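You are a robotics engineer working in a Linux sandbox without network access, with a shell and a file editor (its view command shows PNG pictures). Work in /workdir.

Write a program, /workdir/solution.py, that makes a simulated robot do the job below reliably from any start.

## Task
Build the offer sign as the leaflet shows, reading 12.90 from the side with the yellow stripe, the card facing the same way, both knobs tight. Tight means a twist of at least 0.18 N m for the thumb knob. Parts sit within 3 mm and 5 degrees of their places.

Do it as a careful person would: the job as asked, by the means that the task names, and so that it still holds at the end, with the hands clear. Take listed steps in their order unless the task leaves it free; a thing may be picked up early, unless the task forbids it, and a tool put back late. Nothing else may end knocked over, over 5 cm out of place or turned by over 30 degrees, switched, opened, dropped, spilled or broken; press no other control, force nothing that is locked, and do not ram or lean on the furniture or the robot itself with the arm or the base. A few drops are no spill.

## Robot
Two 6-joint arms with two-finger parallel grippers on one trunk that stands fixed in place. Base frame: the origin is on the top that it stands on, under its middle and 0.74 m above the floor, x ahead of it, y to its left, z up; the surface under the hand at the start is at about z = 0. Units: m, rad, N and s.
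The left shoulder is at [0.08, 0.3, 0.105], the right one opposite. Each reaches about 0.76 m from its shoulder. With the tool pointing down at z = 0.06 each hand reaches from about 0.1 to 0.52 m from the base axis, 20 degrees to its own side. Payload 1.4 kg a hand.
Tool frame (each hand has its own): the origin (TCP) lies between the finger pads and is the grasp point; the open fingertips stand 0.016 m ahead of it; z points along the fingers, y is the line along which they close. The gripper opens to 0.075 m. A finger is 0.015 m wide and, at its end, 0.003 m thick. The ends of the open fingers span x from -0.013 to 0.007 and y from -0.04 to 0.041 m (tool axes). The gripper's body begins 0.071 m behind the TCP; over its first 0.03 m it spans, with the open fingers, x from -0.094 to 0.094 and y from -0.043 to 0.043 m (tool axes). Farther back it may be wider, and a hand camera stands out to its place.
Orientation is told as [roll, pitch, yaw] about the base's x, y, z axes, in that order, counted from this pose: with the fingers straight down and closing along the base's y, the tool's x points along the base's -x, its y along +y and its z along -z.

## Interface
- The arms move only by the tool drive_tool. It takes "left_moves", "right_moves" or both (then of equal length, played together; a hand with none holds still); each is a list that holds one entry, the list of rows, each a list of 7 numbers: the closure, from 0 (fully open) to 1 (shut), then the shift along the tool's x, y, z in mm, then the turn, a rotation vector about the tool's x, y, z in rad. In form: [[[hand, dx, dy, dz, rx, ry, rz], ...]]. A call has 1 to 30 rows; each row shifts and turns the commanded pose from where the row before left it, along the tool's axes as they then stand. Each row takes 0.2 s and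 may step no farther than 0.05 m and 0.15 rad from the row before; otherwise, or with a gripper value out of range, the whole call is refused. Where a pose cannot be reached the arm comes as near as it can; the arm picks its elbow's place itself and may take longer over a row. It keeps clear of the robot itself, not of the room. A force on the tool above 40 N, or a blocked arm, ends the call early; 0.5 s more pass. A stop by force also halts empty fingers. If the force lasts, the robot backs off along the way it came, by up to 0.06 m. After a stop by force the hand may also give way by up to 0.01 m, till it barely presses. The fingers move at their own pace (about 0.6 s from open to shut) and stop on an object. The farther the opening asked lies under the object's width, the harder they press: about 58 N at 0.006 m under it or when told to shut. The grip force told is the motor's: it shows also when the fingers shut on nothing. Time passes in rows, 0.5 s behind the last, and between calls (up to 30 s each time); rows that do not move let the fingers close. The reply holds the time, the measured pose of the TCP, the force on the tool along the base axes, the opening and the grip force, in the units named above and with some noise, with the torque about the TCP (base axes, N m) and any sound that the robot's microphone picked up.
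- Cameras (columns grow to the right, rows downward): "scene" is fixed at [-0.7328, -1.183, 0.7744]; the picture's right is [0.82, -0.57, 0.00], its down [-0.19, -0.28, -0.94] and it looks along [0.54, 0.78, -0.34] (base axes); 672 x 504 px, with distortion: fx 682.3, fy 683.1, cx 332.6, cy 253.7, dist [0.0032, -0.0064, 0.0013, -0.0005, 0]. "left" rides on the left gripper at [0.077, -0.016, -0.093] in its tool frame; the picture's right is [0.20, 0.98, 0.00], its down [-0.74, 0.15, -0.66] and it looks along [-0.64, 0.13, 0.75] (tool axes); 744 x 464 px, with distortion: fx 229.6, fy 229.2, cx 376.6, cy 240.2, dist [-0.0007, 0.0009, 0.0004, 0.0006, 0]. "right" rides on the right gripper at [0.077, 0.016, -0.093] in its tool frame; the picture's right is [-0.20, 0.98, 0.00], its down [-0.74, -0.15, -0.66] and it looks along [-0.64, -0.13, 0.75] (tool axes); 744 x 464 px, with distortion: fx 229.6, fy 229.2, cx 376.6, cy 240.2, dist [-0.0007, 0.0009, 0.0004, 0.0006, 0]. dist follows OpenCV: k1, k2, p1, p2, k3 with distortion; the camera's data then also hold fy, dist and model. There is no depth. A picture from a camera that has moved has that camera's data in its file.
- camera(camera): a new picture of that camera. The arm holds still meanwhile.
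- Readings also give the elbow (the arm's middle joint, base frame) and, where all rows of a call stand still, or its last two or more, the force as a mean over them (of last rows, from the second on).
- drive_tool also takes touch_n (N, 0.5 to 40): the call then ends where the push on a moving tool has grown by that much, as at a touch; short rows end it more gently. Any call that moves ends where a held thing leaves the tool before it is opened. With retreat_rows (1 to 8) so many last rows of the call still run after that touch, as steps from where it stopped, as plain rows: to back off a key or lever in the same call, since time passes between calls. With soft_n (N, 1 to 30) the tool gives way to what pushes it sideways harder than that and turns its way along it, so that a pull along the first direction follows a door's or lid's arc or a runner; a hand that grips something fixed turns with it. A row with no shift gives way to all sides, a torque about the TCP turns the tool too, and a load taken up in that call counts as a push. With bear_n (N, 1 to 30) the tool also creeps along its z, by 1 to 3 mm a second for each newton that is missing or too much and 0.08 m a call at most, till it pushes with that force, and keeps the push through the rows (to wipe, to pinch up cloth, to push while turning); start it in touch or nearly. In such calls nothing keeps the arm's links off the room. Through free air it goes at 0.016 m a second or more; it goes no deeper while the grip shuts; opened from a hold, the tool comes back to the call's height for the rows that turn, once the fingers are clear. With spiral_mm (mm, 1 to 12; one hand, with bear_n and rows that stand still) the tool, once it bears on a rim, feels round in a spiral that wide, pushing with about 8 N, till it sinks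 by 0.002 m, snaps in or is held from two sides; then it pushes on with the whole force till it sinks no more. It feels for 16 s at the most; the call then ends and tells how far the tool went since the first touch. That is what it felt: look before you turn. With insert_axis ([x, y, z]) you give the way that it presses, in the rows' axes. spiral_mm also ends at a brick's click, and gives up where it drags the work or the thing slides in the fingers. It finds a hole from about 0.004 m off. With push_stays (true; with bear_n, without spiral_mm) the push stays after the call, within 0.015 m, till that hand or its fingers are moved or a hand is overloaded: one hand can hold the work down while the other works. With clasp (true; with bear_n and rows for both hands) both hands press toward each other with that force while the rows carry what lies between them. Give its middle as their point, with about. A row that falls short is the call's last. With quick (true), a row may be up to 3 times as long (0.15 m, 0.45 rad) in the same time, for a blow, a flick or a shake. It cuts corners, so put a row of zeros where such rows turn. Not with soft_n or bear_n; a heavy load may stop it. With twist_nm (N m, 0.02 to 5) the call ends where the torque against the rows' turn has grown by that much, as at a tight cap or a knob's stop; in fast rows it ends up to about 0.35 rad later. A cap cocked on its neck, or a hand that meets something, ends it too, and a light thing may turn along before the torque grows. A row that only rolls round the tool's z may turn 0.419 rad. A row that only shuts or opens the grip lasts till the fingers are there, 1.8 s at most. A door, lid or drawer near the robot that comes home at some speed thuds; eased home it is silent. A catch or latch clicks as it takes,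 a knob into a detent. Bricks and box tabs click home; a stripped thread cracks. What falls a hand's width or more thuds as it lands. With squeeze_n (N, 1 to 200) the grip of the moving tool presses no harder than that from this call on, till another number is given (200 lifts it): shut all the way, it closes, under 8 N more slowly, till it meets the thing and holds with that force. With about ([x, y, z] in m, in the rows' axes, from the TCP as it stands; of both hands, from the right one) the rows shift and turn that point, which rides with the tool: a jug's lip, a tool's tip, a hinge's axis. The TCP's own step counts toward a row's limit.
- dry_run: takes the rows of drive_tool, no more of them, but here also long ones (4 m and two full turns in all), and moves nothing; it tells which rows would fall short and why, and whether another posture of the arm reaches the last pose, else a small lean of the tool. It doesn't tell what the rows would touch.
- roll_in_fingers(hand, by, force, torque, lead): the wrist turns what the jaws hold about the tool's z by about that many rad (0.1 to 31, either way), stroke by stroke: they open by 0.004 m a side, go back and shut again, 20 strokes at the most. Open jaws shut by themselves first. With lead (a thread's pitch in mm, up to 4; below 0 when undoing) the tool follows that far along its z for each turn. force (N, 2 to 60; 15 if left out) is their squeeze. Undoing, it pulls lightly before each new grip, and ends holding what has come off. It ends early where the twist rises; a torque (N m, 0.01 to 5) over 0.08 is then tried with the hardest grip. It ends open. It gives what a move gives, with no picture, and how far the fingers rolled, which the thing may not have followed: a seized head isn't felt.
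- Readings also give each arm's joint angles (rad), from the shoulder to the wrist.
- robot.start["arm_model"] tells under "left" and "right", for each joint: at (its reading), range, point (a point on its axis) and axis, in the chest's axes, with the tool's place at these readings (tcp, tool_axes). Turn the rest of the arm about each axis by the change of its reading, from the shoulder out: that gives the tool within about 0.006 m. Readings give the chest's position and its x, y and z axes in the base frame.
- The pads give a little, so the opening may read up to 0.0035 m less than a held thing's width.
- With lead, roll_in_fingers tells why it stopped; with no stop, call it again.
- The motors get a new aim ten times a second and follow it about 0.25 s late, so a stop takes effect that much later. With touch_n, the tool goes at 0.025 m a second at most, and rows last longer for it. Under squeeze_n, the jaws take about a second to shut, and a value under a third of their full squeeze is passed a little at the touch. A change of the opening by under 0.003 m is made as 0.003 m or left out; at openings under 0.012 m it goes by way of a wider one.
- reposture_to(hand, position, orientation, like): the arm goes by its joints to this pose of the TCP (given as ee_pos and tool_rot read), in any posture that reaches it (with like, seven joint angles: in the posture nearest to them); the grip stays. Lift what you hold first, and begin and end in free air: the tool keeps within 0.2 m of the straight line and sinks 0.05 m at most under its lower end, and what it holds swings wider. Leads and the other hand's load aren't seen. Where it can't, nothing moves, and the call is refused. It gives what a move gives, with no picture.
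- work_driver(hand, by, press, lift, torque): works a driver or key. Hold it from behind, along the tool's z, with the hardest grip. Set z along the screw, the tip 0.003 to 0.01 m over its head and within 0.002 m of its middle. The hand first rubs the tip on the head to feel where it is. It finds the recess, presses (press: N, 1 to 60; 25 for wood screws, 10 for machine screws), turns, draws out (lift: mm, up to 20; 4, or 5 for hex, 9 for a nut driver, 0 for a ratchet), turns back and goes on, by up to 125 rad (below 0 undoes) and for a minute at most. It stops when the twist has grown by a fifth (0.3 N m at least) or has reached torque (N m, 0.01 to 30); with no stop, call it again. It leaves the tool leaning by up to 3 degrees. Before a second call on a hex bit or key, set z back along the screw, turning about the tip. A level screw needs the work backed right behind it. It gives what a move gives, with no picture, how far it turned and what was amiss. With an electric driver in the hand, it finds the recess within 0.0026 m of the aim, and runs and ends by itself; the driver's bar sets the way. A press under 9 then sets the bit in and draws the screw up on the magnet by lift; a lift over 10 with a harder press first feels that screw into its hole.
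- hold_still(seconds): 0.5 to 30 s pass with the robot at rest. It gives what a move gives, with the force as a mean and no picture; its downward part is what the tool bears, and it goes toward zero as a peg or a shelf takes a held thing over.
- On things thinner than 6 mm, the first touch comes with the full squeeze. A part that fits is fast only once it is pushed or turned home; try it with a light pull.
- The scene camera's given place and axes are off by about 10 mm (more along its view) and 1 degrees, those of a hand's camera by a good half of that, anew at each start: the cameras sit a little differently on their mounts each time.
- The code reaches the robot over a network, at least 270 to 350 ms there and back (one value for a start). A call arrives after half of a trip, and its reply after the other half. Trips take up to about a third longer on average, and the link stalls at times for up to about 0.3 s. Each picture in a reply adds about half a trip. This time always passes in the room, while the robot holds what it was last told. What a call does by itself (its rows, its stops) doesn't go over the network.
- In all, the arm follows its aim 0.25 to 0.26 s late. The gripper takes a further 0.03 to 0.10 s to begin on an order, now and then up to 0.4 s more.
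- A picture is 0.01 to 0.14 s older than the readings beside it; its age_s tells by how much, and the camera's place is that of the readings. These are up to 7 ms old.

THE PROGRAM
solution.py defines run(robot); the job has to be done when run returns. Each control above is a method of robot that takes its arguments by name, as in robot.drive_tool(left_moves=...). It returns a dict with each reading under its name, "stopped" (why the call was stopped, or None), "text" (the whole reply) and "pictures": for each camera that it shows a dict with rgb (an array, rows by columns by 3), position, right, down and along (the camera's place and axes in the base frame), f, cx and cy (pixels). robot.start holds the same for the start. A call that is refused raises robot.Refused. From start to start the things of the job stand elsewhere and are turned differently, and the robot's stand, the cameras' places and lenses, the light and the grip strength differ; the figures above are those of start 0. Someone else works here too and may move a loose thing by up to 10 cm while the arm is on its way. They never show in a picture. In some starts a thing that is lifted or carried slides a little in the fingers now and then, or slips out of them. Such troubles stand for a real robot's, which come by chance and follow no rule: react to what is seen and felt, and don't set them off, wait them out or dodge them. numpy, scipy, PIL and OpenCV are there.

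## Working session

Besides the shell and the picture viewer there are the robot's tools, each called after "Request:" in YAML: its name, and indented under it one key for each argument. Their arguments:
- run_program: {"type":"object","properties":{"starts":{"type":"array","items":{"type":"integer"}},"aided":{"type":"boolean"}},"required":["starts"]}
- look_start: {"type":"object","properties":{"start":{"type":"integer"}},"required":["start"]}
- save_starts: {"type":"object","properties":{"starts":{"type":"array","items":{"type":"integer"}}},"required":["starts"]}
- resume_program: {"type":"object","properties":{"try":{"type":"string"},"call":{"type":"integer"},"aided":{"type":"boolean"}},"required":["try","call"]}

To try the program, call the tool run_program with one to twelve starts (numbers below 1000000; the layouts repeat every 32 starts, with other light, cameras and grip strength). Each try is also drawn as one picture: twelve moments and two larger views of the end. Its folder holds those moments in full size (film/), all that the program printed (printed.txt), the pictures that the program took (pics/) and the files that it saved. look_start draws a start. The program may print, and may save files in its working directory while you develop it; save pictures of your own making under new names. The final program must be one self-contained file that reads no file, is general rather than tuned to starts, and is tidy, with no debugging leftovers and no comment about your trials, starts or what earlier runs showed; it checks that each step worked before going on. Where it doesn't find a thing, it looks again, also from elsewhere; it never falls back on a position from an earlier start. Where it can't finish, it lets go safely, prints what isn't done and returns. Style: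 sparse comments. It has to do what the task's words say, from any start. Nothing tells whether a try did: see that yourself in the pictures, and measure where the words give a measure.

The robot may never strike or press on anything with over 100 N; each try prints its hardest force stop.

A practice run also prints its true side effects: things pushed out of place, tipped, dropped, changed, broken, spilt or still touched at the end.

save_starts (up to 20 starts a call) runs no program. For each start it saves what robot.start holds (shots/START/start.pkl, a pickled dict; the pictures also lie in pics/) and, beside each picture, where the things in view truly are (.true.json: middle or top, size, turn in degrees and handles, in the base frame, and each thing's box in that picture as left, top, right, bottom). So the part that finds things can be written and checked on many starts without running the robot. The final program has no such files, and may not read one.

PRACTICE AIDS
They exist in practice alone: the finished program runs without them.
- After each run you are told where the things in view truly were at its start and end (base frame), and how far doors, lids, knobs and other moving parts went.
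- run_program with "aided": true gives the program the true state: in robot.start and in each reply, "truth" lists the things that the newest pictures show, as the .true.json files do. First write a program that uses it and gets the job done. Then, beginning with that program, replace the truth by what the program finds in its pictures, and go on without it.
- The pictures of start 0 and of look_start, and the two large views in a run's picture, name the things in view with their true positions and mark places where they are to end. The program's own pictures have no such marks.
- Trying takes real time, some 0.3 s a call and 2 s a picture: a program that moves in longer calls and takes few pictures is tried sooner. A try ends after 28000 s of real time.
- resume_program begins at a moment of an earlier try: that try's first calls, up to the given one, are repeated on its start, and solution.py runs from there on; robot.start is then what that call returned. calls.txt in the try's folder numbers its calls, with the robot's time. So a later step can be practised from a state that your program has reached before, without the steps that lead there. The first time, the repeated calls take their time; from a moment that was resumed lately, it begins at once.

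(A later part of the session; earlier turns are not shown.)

View /workdir/view/a.png

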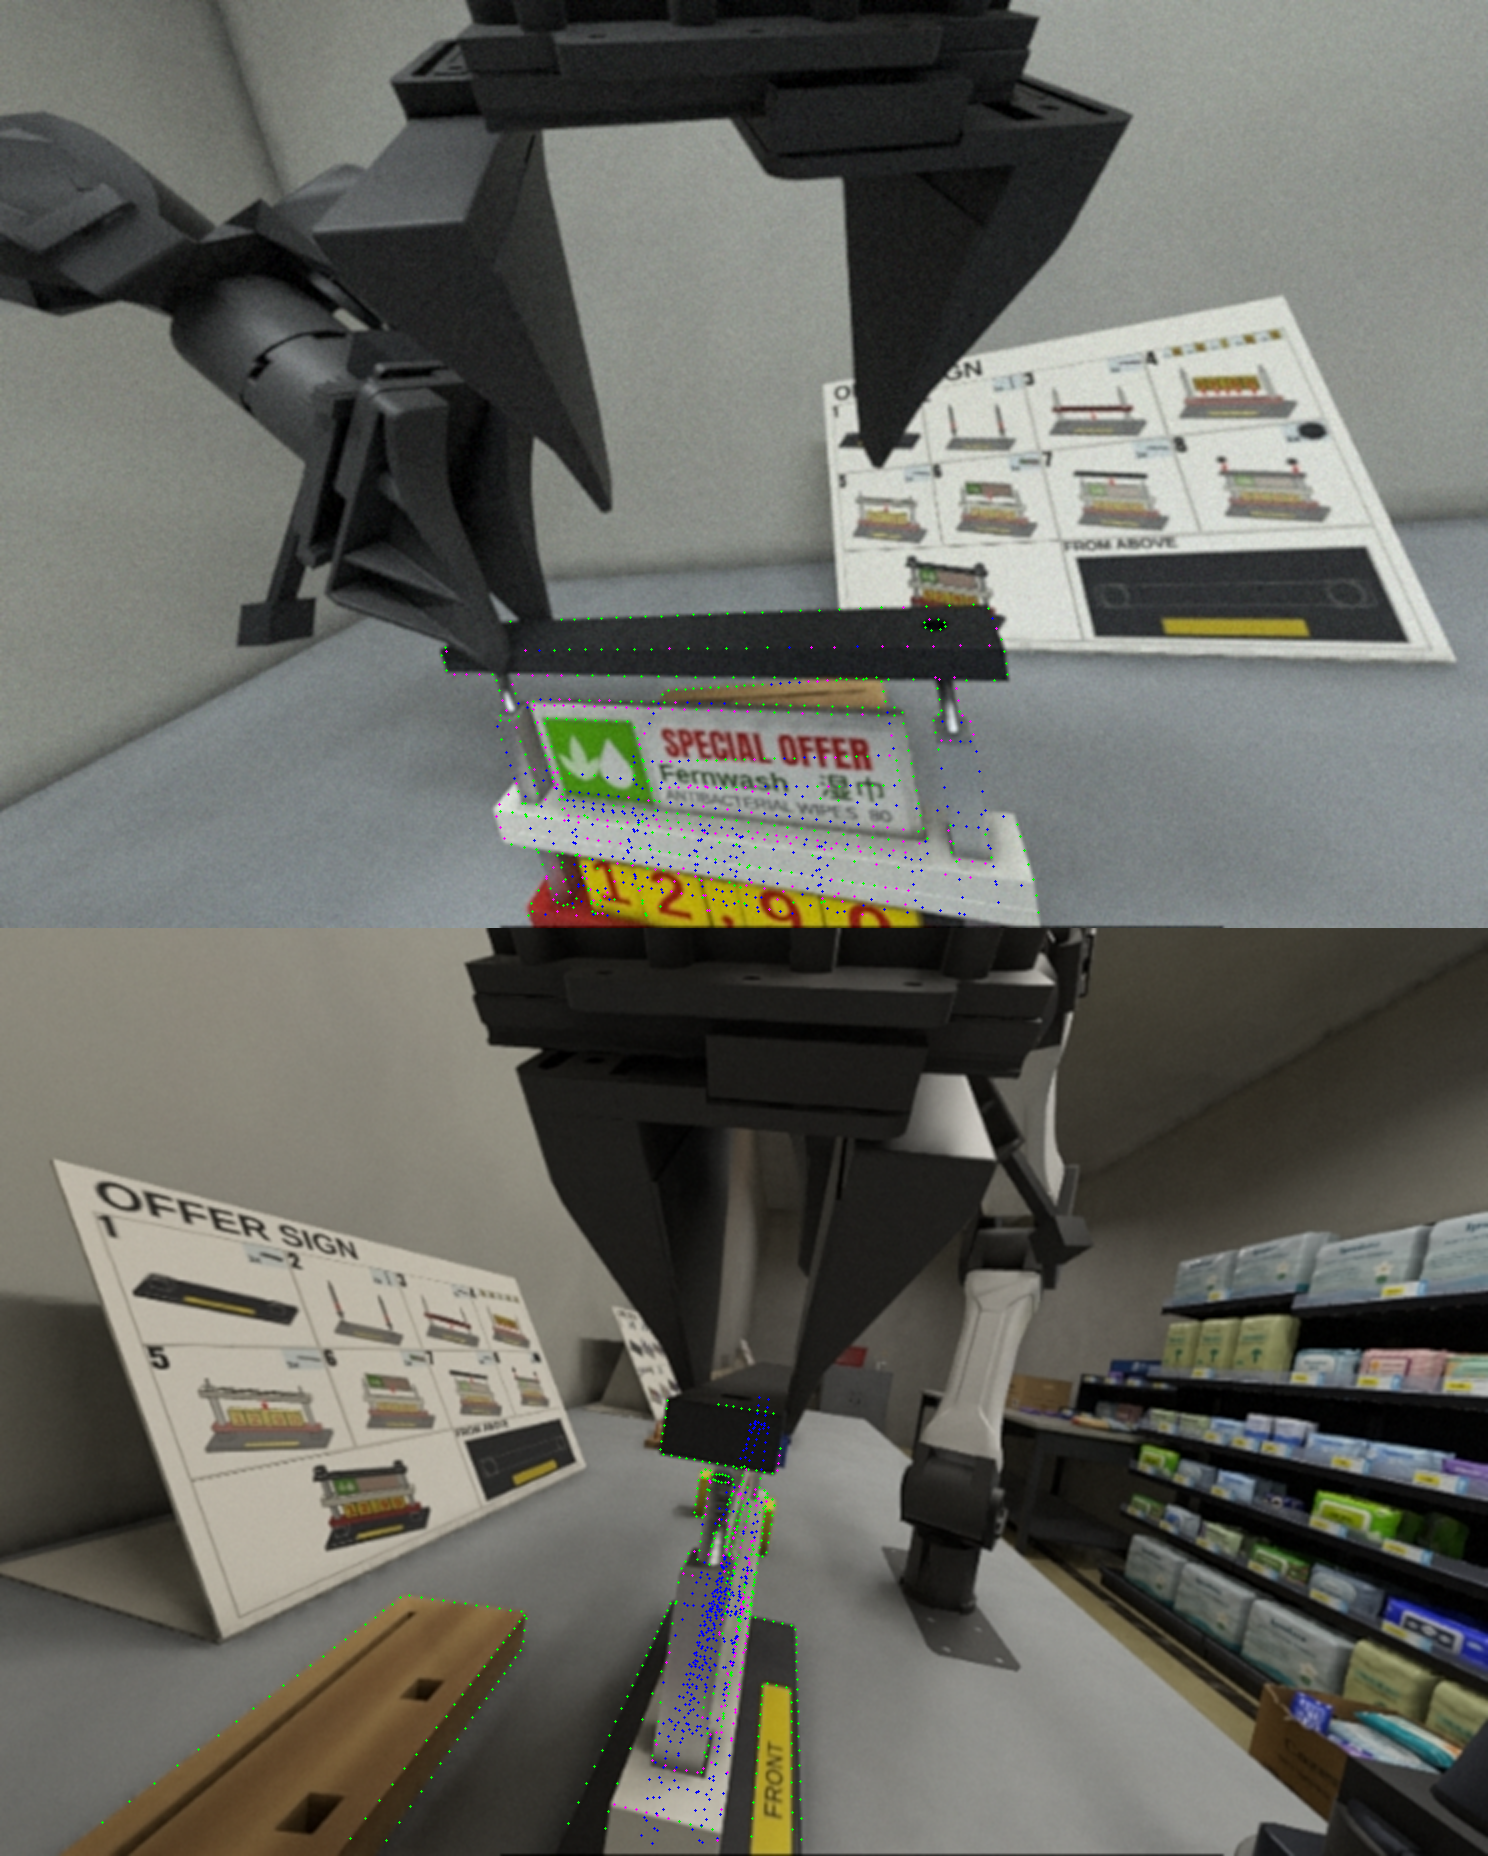

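```bash
cd /workdir && cat tools/ed.py && python - <<'E'
import sys;sys.path.insert(0,'tools')
from ed import *
rep('m_','''        """Bring the other arm's camera to where it sees the held thing meet its seat, across this arm's view."""''','''        """Bring the other arm's camera to where it sees the held thing meet its seat.

        It looks across this arm's view, and at a second try across its own former view too.
        """''',1)
rep('m_','''        own_ray = unit(pos(arm.tool() @ arm.lens()) - points.mean(0))

        def merit(shown, rays, q):
            ray = rays.mean(1)
            return (3.5 * shown.mean(1) * ramp(norm(ray), 0.75, 0.2) * (0.3 + 0.7 * norm(np.cross(unit(ray), own_ray)))
''','''        other_rays = unit(np.array([pos(arm.tool() @ arm.lens()), *self.watched_from]) - points.mean(0))

        def merit(shown, rays, q):
            ray = rays.mean(1)
            across = norm(np.cross(unit(ray)[:, None], other_rays)).min(1)
            return (3.5 * shown.mean(1) * ramp(norm(ray), 0.75, 0.2) * (0.3 + 0.7 * across)
''',1)
rep('m_','''            self.visit(watcher, q)

    def look_with''','''            self.visit(watcher, q)
            self.watched_from = [pos(watcher.tool() @ watcher.lens())]

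    def look_with''',1)
rep('m_','''        self.tried, self.lost, self.taken_from = [], [], None''','''        self.tried, self.lost, self.watched_from, self.taken_from = [], [], [], None''',1)
rep('m_','''        arm.held, arm.held_gap = thing, arm.gap
''','''        arm.held, arm.held_gap, self.watched_from = thing, arm.gap, []
''',1)
E
for d in runs/03[345]_*; do echo $d $(grep -c "found" $d/log.txt) $(grep -c "trouble" $d/log.txt) $(grep -o "trouble: [a-zA-Z .0-9']*None" $d/log.txt | sed 's/trouble: //; s/ None//' | sort | uniq -c | tr '\n' ';' | tr -s ' ' | cut -c1-150); done
```

```text
def _p(p): return p if '/' in p else __import__('glob').glob('/workdir/src/'+p+'*.py')[0]
def sub(p,a,b,new):
    p=_p(p);s=open(p).read();assert s.count(a)==1,(p,a,s.count(a));i=s.index(a);j=s.index(b,i+1) if b else len(s);open(p,'w').write(s[:i]+new+s[j:])
def rep(p,a,b,n=1):
    p=_p(p);s=open(p).read();assert s.count(a)==n,(p,a,s.count(a));open(p,'w').write(s.replace(a,b))
runs/033_start101 0 1 1 the knob does not go in;
runs/033_start102 3 2 2 the knob is not where it was;
runs/033_start104 1 1 1 the top rail is not where it was;
runs/033_start105 0 0
runs/033_start107 0 0
runs/033_start109 0 0
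runs/033_start112 0 0
runs/033_start114 1 3 1 the hand does not get to the tile .; 2 the tile rail is not where it was;
runs/033_start115 0 2 2 the knob does not go in;
runs/033_start116 1 2 1 the knob does not go in; 1 the tile rail is not where it was;
runs/033_start98 0 0
runs/033_start99 0 1 1 the hand does not get to the tile 0;
runs/034_start128 1 1 1 the card rail is not where it was;
runs/034_start129 1 2 2 the tile rail is not where it was;
runs/034_start132 3 2 2 the tile rail is not where it was;
runs/034_start135 1 0
runs/034_start138 0 0
runs/034_start139 1 1 1 the card rail is not where it was;
runs/034_start140 0 0
runs/034_start142 0 0
runs/034_start143 1 1 1 the top rail is not where it was;
runs/034_start145 0 0
runs/034_start149 0 0
runs/034_start158 0 0
runs/035_start164 2 0
runs/035_start167 1 0
runs/035_start182 0 1 1 the tile 0 does not go in;
runs/035_start183 0 1 1 the hand does not get to the tile 2;
runs/035_start184 0 0
runs/035_start185 0 1 1 the tile 1 does not go in;
runs/035_start186 1 2 1 the post does not go in; 1 the tile 2 is not where it was;
runs/035_start187 0 0
runs/035_start188 0 4 4 the top rail does not go in;
runs/035_start189 0 0
runs/035_start190 0 6 2 the card does not go in; 1 the hand does not get to the tile 9; 3 the top rail does not go in;
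runs/035_start191 1 1 1 the top rail is not where it was;
```

```bash
cd /workdir && cat src/j3_seek.py; cat dev/r_drops.py dev/r_droptest.py
```

```text
# ---------------------------------------------------------------- finding things again

LYING = 0.042
FALLEN = np.array([1, 1, 1, 15, 15, 15]) * 1e-3
CUBE_TURNS = np.reshape(sorted(Rotation.create_group("O").as_matrix(), key=lambda R: R[:, 2] @ [1, 2, 3]), (6, 4, 3, 3))


class Traces:
    """How far each pixel of a picture is from an edge that no known thing explains, for each of eight slants."""

    def __init__(self, picture, view, known):
        self.picture, self.view = picture, view
        image = cv2.GaussianBlur(np.sqrt(picture.rgb.astype(np.float32) + 15), (0, 0), 0.8)
        dx, dy = (np.int16(20 * cv2.Sobel(image, -1, *order)) for order in ((1, 0), (0, 1)))
        edges = cv2.Canny(dx, dy, 25, 45, L2gradient=True) * view
        for thing in known:
            ends = apply(inv(picture.pose()) @ thing.pose(), thing.shape.edges[:, :6].reshape(-1, 2, 3))
            cv2.polylines(edges, picture.pixels(ends).round().astype(np.int32), False, 0, 3)
        slant = np.angle(((dx + 1j * dy) ** 2).sum(-1)) / 2 + QUARTER
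        blanks = [(edges == 0) | (abs(wrap(slant - k * np.pi / 8, np.pi)) > 0.33) for k in range(8)]
        self.apart = np.float16([cv2.distanceTransform(np.uint8(blank), cv2.DIST_L2, 3).clip(0, 99) for blank in blanks])

    def match(self, shape, poses, slack):
        """For each pose: how well the shape's edges lie within slack of the picture's, and how much of it shows."""
        M = np.float32(inv(self.picture.pose()) @ poses)
        middles, runs, *faces, outline_only = np.split(shape.dashes, [3, 6, 9, 12], 1)
        first, second = (pos(inv(M)) @ face.T - (middles * face).sum(1) for face in faces)
        seen, runs = apply(M, middles), runs @ axes(M).swapaxes(-1, -2)
        runs = runs[..., :2] - seen[..., :2] * runs[..., 2:] / seen[..., 2:]
        outer = norm(runs) * (first * second < 0)
        inner = norm(runs) * ramp(np.minimum(first, second) / norm(seen), 0.05, 0.3) * (1 - outline_only.T)
        slants = np.round(np.arctan2(runs[..., 1], runs[..., 0]) * 8 / np.pi).astype(int)
        x, y = np.moveaxis(np.clip(self.picture.pixels(seen) + 0.5, 0, self.picture.last).astype(int), -1, 0)
        width = 1 + slack * self.picture.focal[0] / np.maximum(seen[..., 2], 0.05)
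        along, across = (1 / (1 + (self.apart[(slants + turn) % 8, y, x] / width) ** 2) for turn in (0, 4))
        found, shown = along - across / 2, (outer * self.view[y, x]).sum(1) + 1e-6
        fits = ((found * outer + 0.6 * (found - 0.25) * inner) * self.view[y, x]).sum(1) / shown
        if shape.colour != METAL:
            fits *= 0.3 + 0.7 * np.maximum(colour_match(self.picture, shape, poses, self.view)[0], 0)
        return fits, shown / (outer.sum(1) + 1e-4)


def trace_score(shape, traces, slack, poses):
    fits, shown = np.moveaxis([each.match(shape, poses, slack) for each in traces], 1, 0)
    above_table = ramp(poses[:, 2, 3] - shape.resting(axes(poses))[:, 2, 3], -0.012, -0.001)
    return (fits * shown).sum(0) / (shown.sum(0) + 1) * above_table


def strewn(shape, centre, radius):
    """Random poses about centre, a little tilted, on the table or as if on something."""
    count = int(250000 * radius)
    spots = np.c_[centre[:2] + RNG.uniform(-radius, radius, (count, 2)), RNG.choice([0, 0, 0.012, 0.024], count)]
    tilts = exp_rot(RNG.normal(size=(count, 3)) * RNG.uniform(0, 0.3, (count, 1)))
    turns = rot(2, RNG.uniform(0, 2 * np.pi, count)) @ RNG.choice(rests_of(shape), count)
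    return shifted(shape.resting(tilts @ turns), spots)


class Seeker(Reader):
    """Looks for things that have been moved or dropped, and tells how they lie."""

    def traces(self, sought):
        low = [thing for thing in self.known() if thing.pose()[2, 3] < 0.02 and thing is not sought]
        return {picture: Traces(picture, self.open_view(picture, [sought, *low]), low) for picture in self.pictures}

    def trace(self, shape, poses, traces):
        """The pose near the given ones, however tilted, that fits the traces best, and its score."""
        near = [traces[picture] for picture in self.nearest_views(poses[0], traces, 5)]
        shift, spin = np.maximum(shape.size / 12, 0.005), np.minimum(0.012 / norm(shape.size * (1 - np.eye(3))), 0.35)
        for slack, rounds in ((0.003, (1.2, 1, 0.6)), (0.0004, (0.6, 0.4, 0.25, 0.15, 0.1, 0.06))):
            step = block_diag(axes(poses[0]) * shift, axes(poses[0]) * spin)
            T, score = climb(partial(trace_score, shape, near, slack), poses, step, rounds, keep=6)
            poses = T[None]
        return T, score

    def likeliest(self, thing, poses):
        """Of the poses, as they are or laid flat: the one whose edges show best, and the share of them that shows."""
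        trials, boxes = [], self.boxes([thing])
        for T in poses:
            for pose, doubt in ((T, 0.05), (nearest_rest(thing.shape, T), 0)):
                self.put(thing, pose, FALLEN)
                counts, shares = np.array([(len(Outline(picture, thing.shape, pose, boxes).points) + 1e-6,
                                            self.track(picture, thing, need=np.inf) or 0.3)
                                           for picture in self.nearest_views(poses[0], self.pictures, 5)]).T
                trials.append((pose, np.average(shares, weights=counts) - doubt, counts.sum()))
        level = 0.72 * max(share for _, share, _ in trials)
        return max(trials, key=lambda trial: (trial[1] - level) * trial[2])[:2]

    def stance(self, thing, T, traces):
        return self.likeliest(thing, [T] + [self.trace(thing.shape, T @ frame(R=turns), traces)[0] for turns in CUBE_TURNS])

    def rummage(self, thing, centre, radius, least):
        """Look for a thing that may lie on others or lean on them."""
        shape, traces, hits = thing.shape, self.traces(thing), []

        def room(poses):
            return gaps_to_boxes(apply(poses, shape.rim), 0, self.boxes()).min(-1)

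        poses = strewn(shape, centre, radius)
        scores = [trace_score(shape, traces.values(), 0.006, part) for part in np.array_split(poses, len(poses) // 1000)]
        poses = poses[np.argsort(-np.concatenate(scores))[:3000]]
        poses = poses[room(poses) > -0.008]
        while len(poses) and len(hits) < 14:
            close = norm(pos(poses) - pos(poses[0])) < 0.02 + shape.size.max() / 8
            T, score = self.trace(shape, poses[close][:30], traces)
            hits.append((T, score * ramp(room(T), -0.009, -0.003)))
            poses = poses[~close]
        T, score = max(hits, key=lambda hit: hit[1] * self.support(thing, hit[0], self.pictures, FALLEN))
        T, share = self.stance(thing, T, traces)
        note("rummage %s" % np.round(pos(T), 3), [score, share], None)
        thing.T = None
        if 2 * score * share > least:
            self.tumbled.add(thing)
            self.put(thing, T, FALLEN)

    def examine(self, thing):
        """Look at a thing that has tumbled from above and from two sides, to tell which way up it lies."""
        points = apply(thing.T, grid([-0.5, 0, 0.5], [-0.5, 0.5], [-0.5, 0, 0.5]) * thing.shape.size)
        sideways = unit(np.cross(thing.T[:3, thing.shape.size.argmax()] + 0.01 * EX, EZ))

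        def merit(way, shown, rays, q):
            ray = rays.mean(1)
            return 3 * shown.mean(1) * ramp(norm(ray), 0.7, 0.15) * ramp(unit(ray) @ unit(way), 0.3, 1)

        for way in (EZ, 0.7 * EZ + sideways, 0.7 * EZ - sideways):
            self.best_view(points, partial(merit, way), [thing])
        self.settle_on(thing, self.stance(thing, thing.T, self.traces(thing))[0], self.pictures, FALLEN)

    def find_again(self, things, guesses=()):
        """Look for things that are no longer where they were: at the poses guessed for the first, nearby, everywhere."""
        first, centre = things[0], pos(things[0].pose())
        stowed = self.stowed if first is self.holder else []
        for arm in sorted(self.arms, key=lambda arm: norm(pos(arm.tool()) - centre), reverse=True):
            self.park(arm)
        for thing in [*things, *stowed]:
            thing.T = None
        heights = [0.05] + [pos(T)[2] + first.shape.size[2] / 2 for T in guesses] + [0.165] * len(stowed)
        self.unseen = self.unseen + [(inv(self.base.T) @ frame(centre * [1, 1, 0]), np.r_[0.2, 0.2, max(heights) - 0.01])]
        self.pictures = []
        try:
            for radius, times, least in ((0.17, 2.5, 0.52), (0.17, 5, 0.38), (0.35, 3, 0.38), (0.8, 3, 0.38)):
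                self.cover(centre, radius, times, self.take_in)
                share, T = max(((self.support(first, T, self.pictures, STANDING), T) for T in guesses if first.T is None),
                               key=lambda hit: hit[0], default=(0, None))
                note("guess", share, None)
                for thing in things[int(share > 0.7):]:
                    turns = np.array([R for R in rests_of(thing.shape) if R[2, 2] > -0.5 or thing in self.tumbled])
                    self.assign([thing], [thing.shape], self.pictures, centre, radius, turns, least)
                if first.T is None and share > 0.55:
                    self.settle_on(first, T, self.pictures, STANDING)
                for thing in things:
                    if thing.T is None and least < 0.5:
                        self.rummage(thing, centre, *((radius, least) if radius < 0.5 else (0.17, 0.25)))
                if all(thing.T is not None for thing in things):
                    break
            if stowed and first.T is not None:
                self.fill_holder(self.pictures)
        finally:
            self.unseen.pop()
# forced drops: the fingers open for a moment on the way
DROP=[0];DRNG=[None];NREL=[0]
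_travel=Driver.travel
def travel(self,arm,corners):
    if DROP[0] and arm.held and abs(corners[-1]-arm.q).max()>0.3:
        DROP[0]-=1;path=[arm.goal]+list(corners);f=DRNG[0].uniform(0.3,0.9)*len(corners);k=int(f)
        _travel(self,arm,path[1:k+1]+[path[k]+(f-k)*(path[k+1]-path[k])])
        note('DROP',None,arm.held)
        c=float(np.clip(1-(arm.gap+0.004)/FULL_GAP,0,1));w=DRNG[0].choice([-1,1])*0.1;v=DRNG[0].uniform(-.1,.1)
        self.command(arm,moves=[[[1,0,0,-10,w,v,0],[c,0,0,0,w,v,0],[c,0,0,0,-w,-v,0],[c,0,0,0,-w,-v,0],[c,0,0,10,0,0,0]]+[[1,0,0,0,0,0,0]]*7],squeeze_n=200)
    _travel(self,arm,corners)
Driver.travel=travel
_relocate=Builder.relocate
def relocate(self,things,guesses):
    try: _relocate(self,things,guesses)
    finally:
        self.focus=things[0];dump(self,'rel%d.pkl'%self.drive.robot.n)
        if things[0].T is not None: say('UP',np.round(things[0].T[2,:3],2))
        say('TRUE',[(t['name'],r1(apply(inv(tpose([b for b in self.drive.robot.truth.values() if b['name']=='sign base'][0])),t['centre'])+[0,0,.018]),t.get('tilt')) for t in self.drive.robot.truth.values() if same(things[0],t) and (t.get('tilt') or things[0] not in self.tiles)])
Builder.relocate=relocate
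def run(robot):
    LIMIT[0]=1800;robot=Rec(robot);job=JOB[0]=Builder(robot)
    rng=DRNG[0]=np.random.default_rng(int(np.asarray(robot.start['pictures']['scene']['rgb']).sum()))
    job.find_parts();dump(job,'s0.pkl')
    price=[t for t in job.tiles if t.name[-1] in PRICE]
    work=[job.posts[0],*job.rails,price[rng.integers(5)],job.knobs[0]]
    for i in rng.permutation(len(work)):
        thing=work[i]
        if robot.last['clock']>1250: break
        try:
            say('=====',thing.name,robot.last['clock'])
            if not job.in_reach_later(thing) and thing.shape is not POST: continue
            spots=job.free_spots(thing,UPRIGHT,60,shared=True);spots=spots[norm(pos(spots)-pos(thing.T))>.2][:4]
            if not len(spots): spots=job.free_spots(thing,UPRIGHT,6)
            seats=post_seats(job.base,.1) if thing.shape is POST else [Seat(job.base,inv(job.base.T)@T) for T in spots]
            DROP[0]=1;job.install(thing,seats);job.built.discard(thing);note('END',None,thing);print('ok',thing.name,TILT[0],end='; ')
        except Exception as e:
            print('FAILED',thing.name,repr(e));say(traceback.format_exc());job.focus=thing;dump(job,'fail%d.pkl'%robot.n);job.lost=[];job.clear_hands()
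    job.clear_hands();print('cpu',round(time.process_time()))
```

```bash
cd /workdir && python tools/build.py dev/common.py dev/r_all.py && python -c "import solution" && cp -r src bak/src_037 && df -h /workdir | tail -1 && du -sh runs
```

```text
/dev/vda        252G   13G   69G  16% /
11G	runs
```

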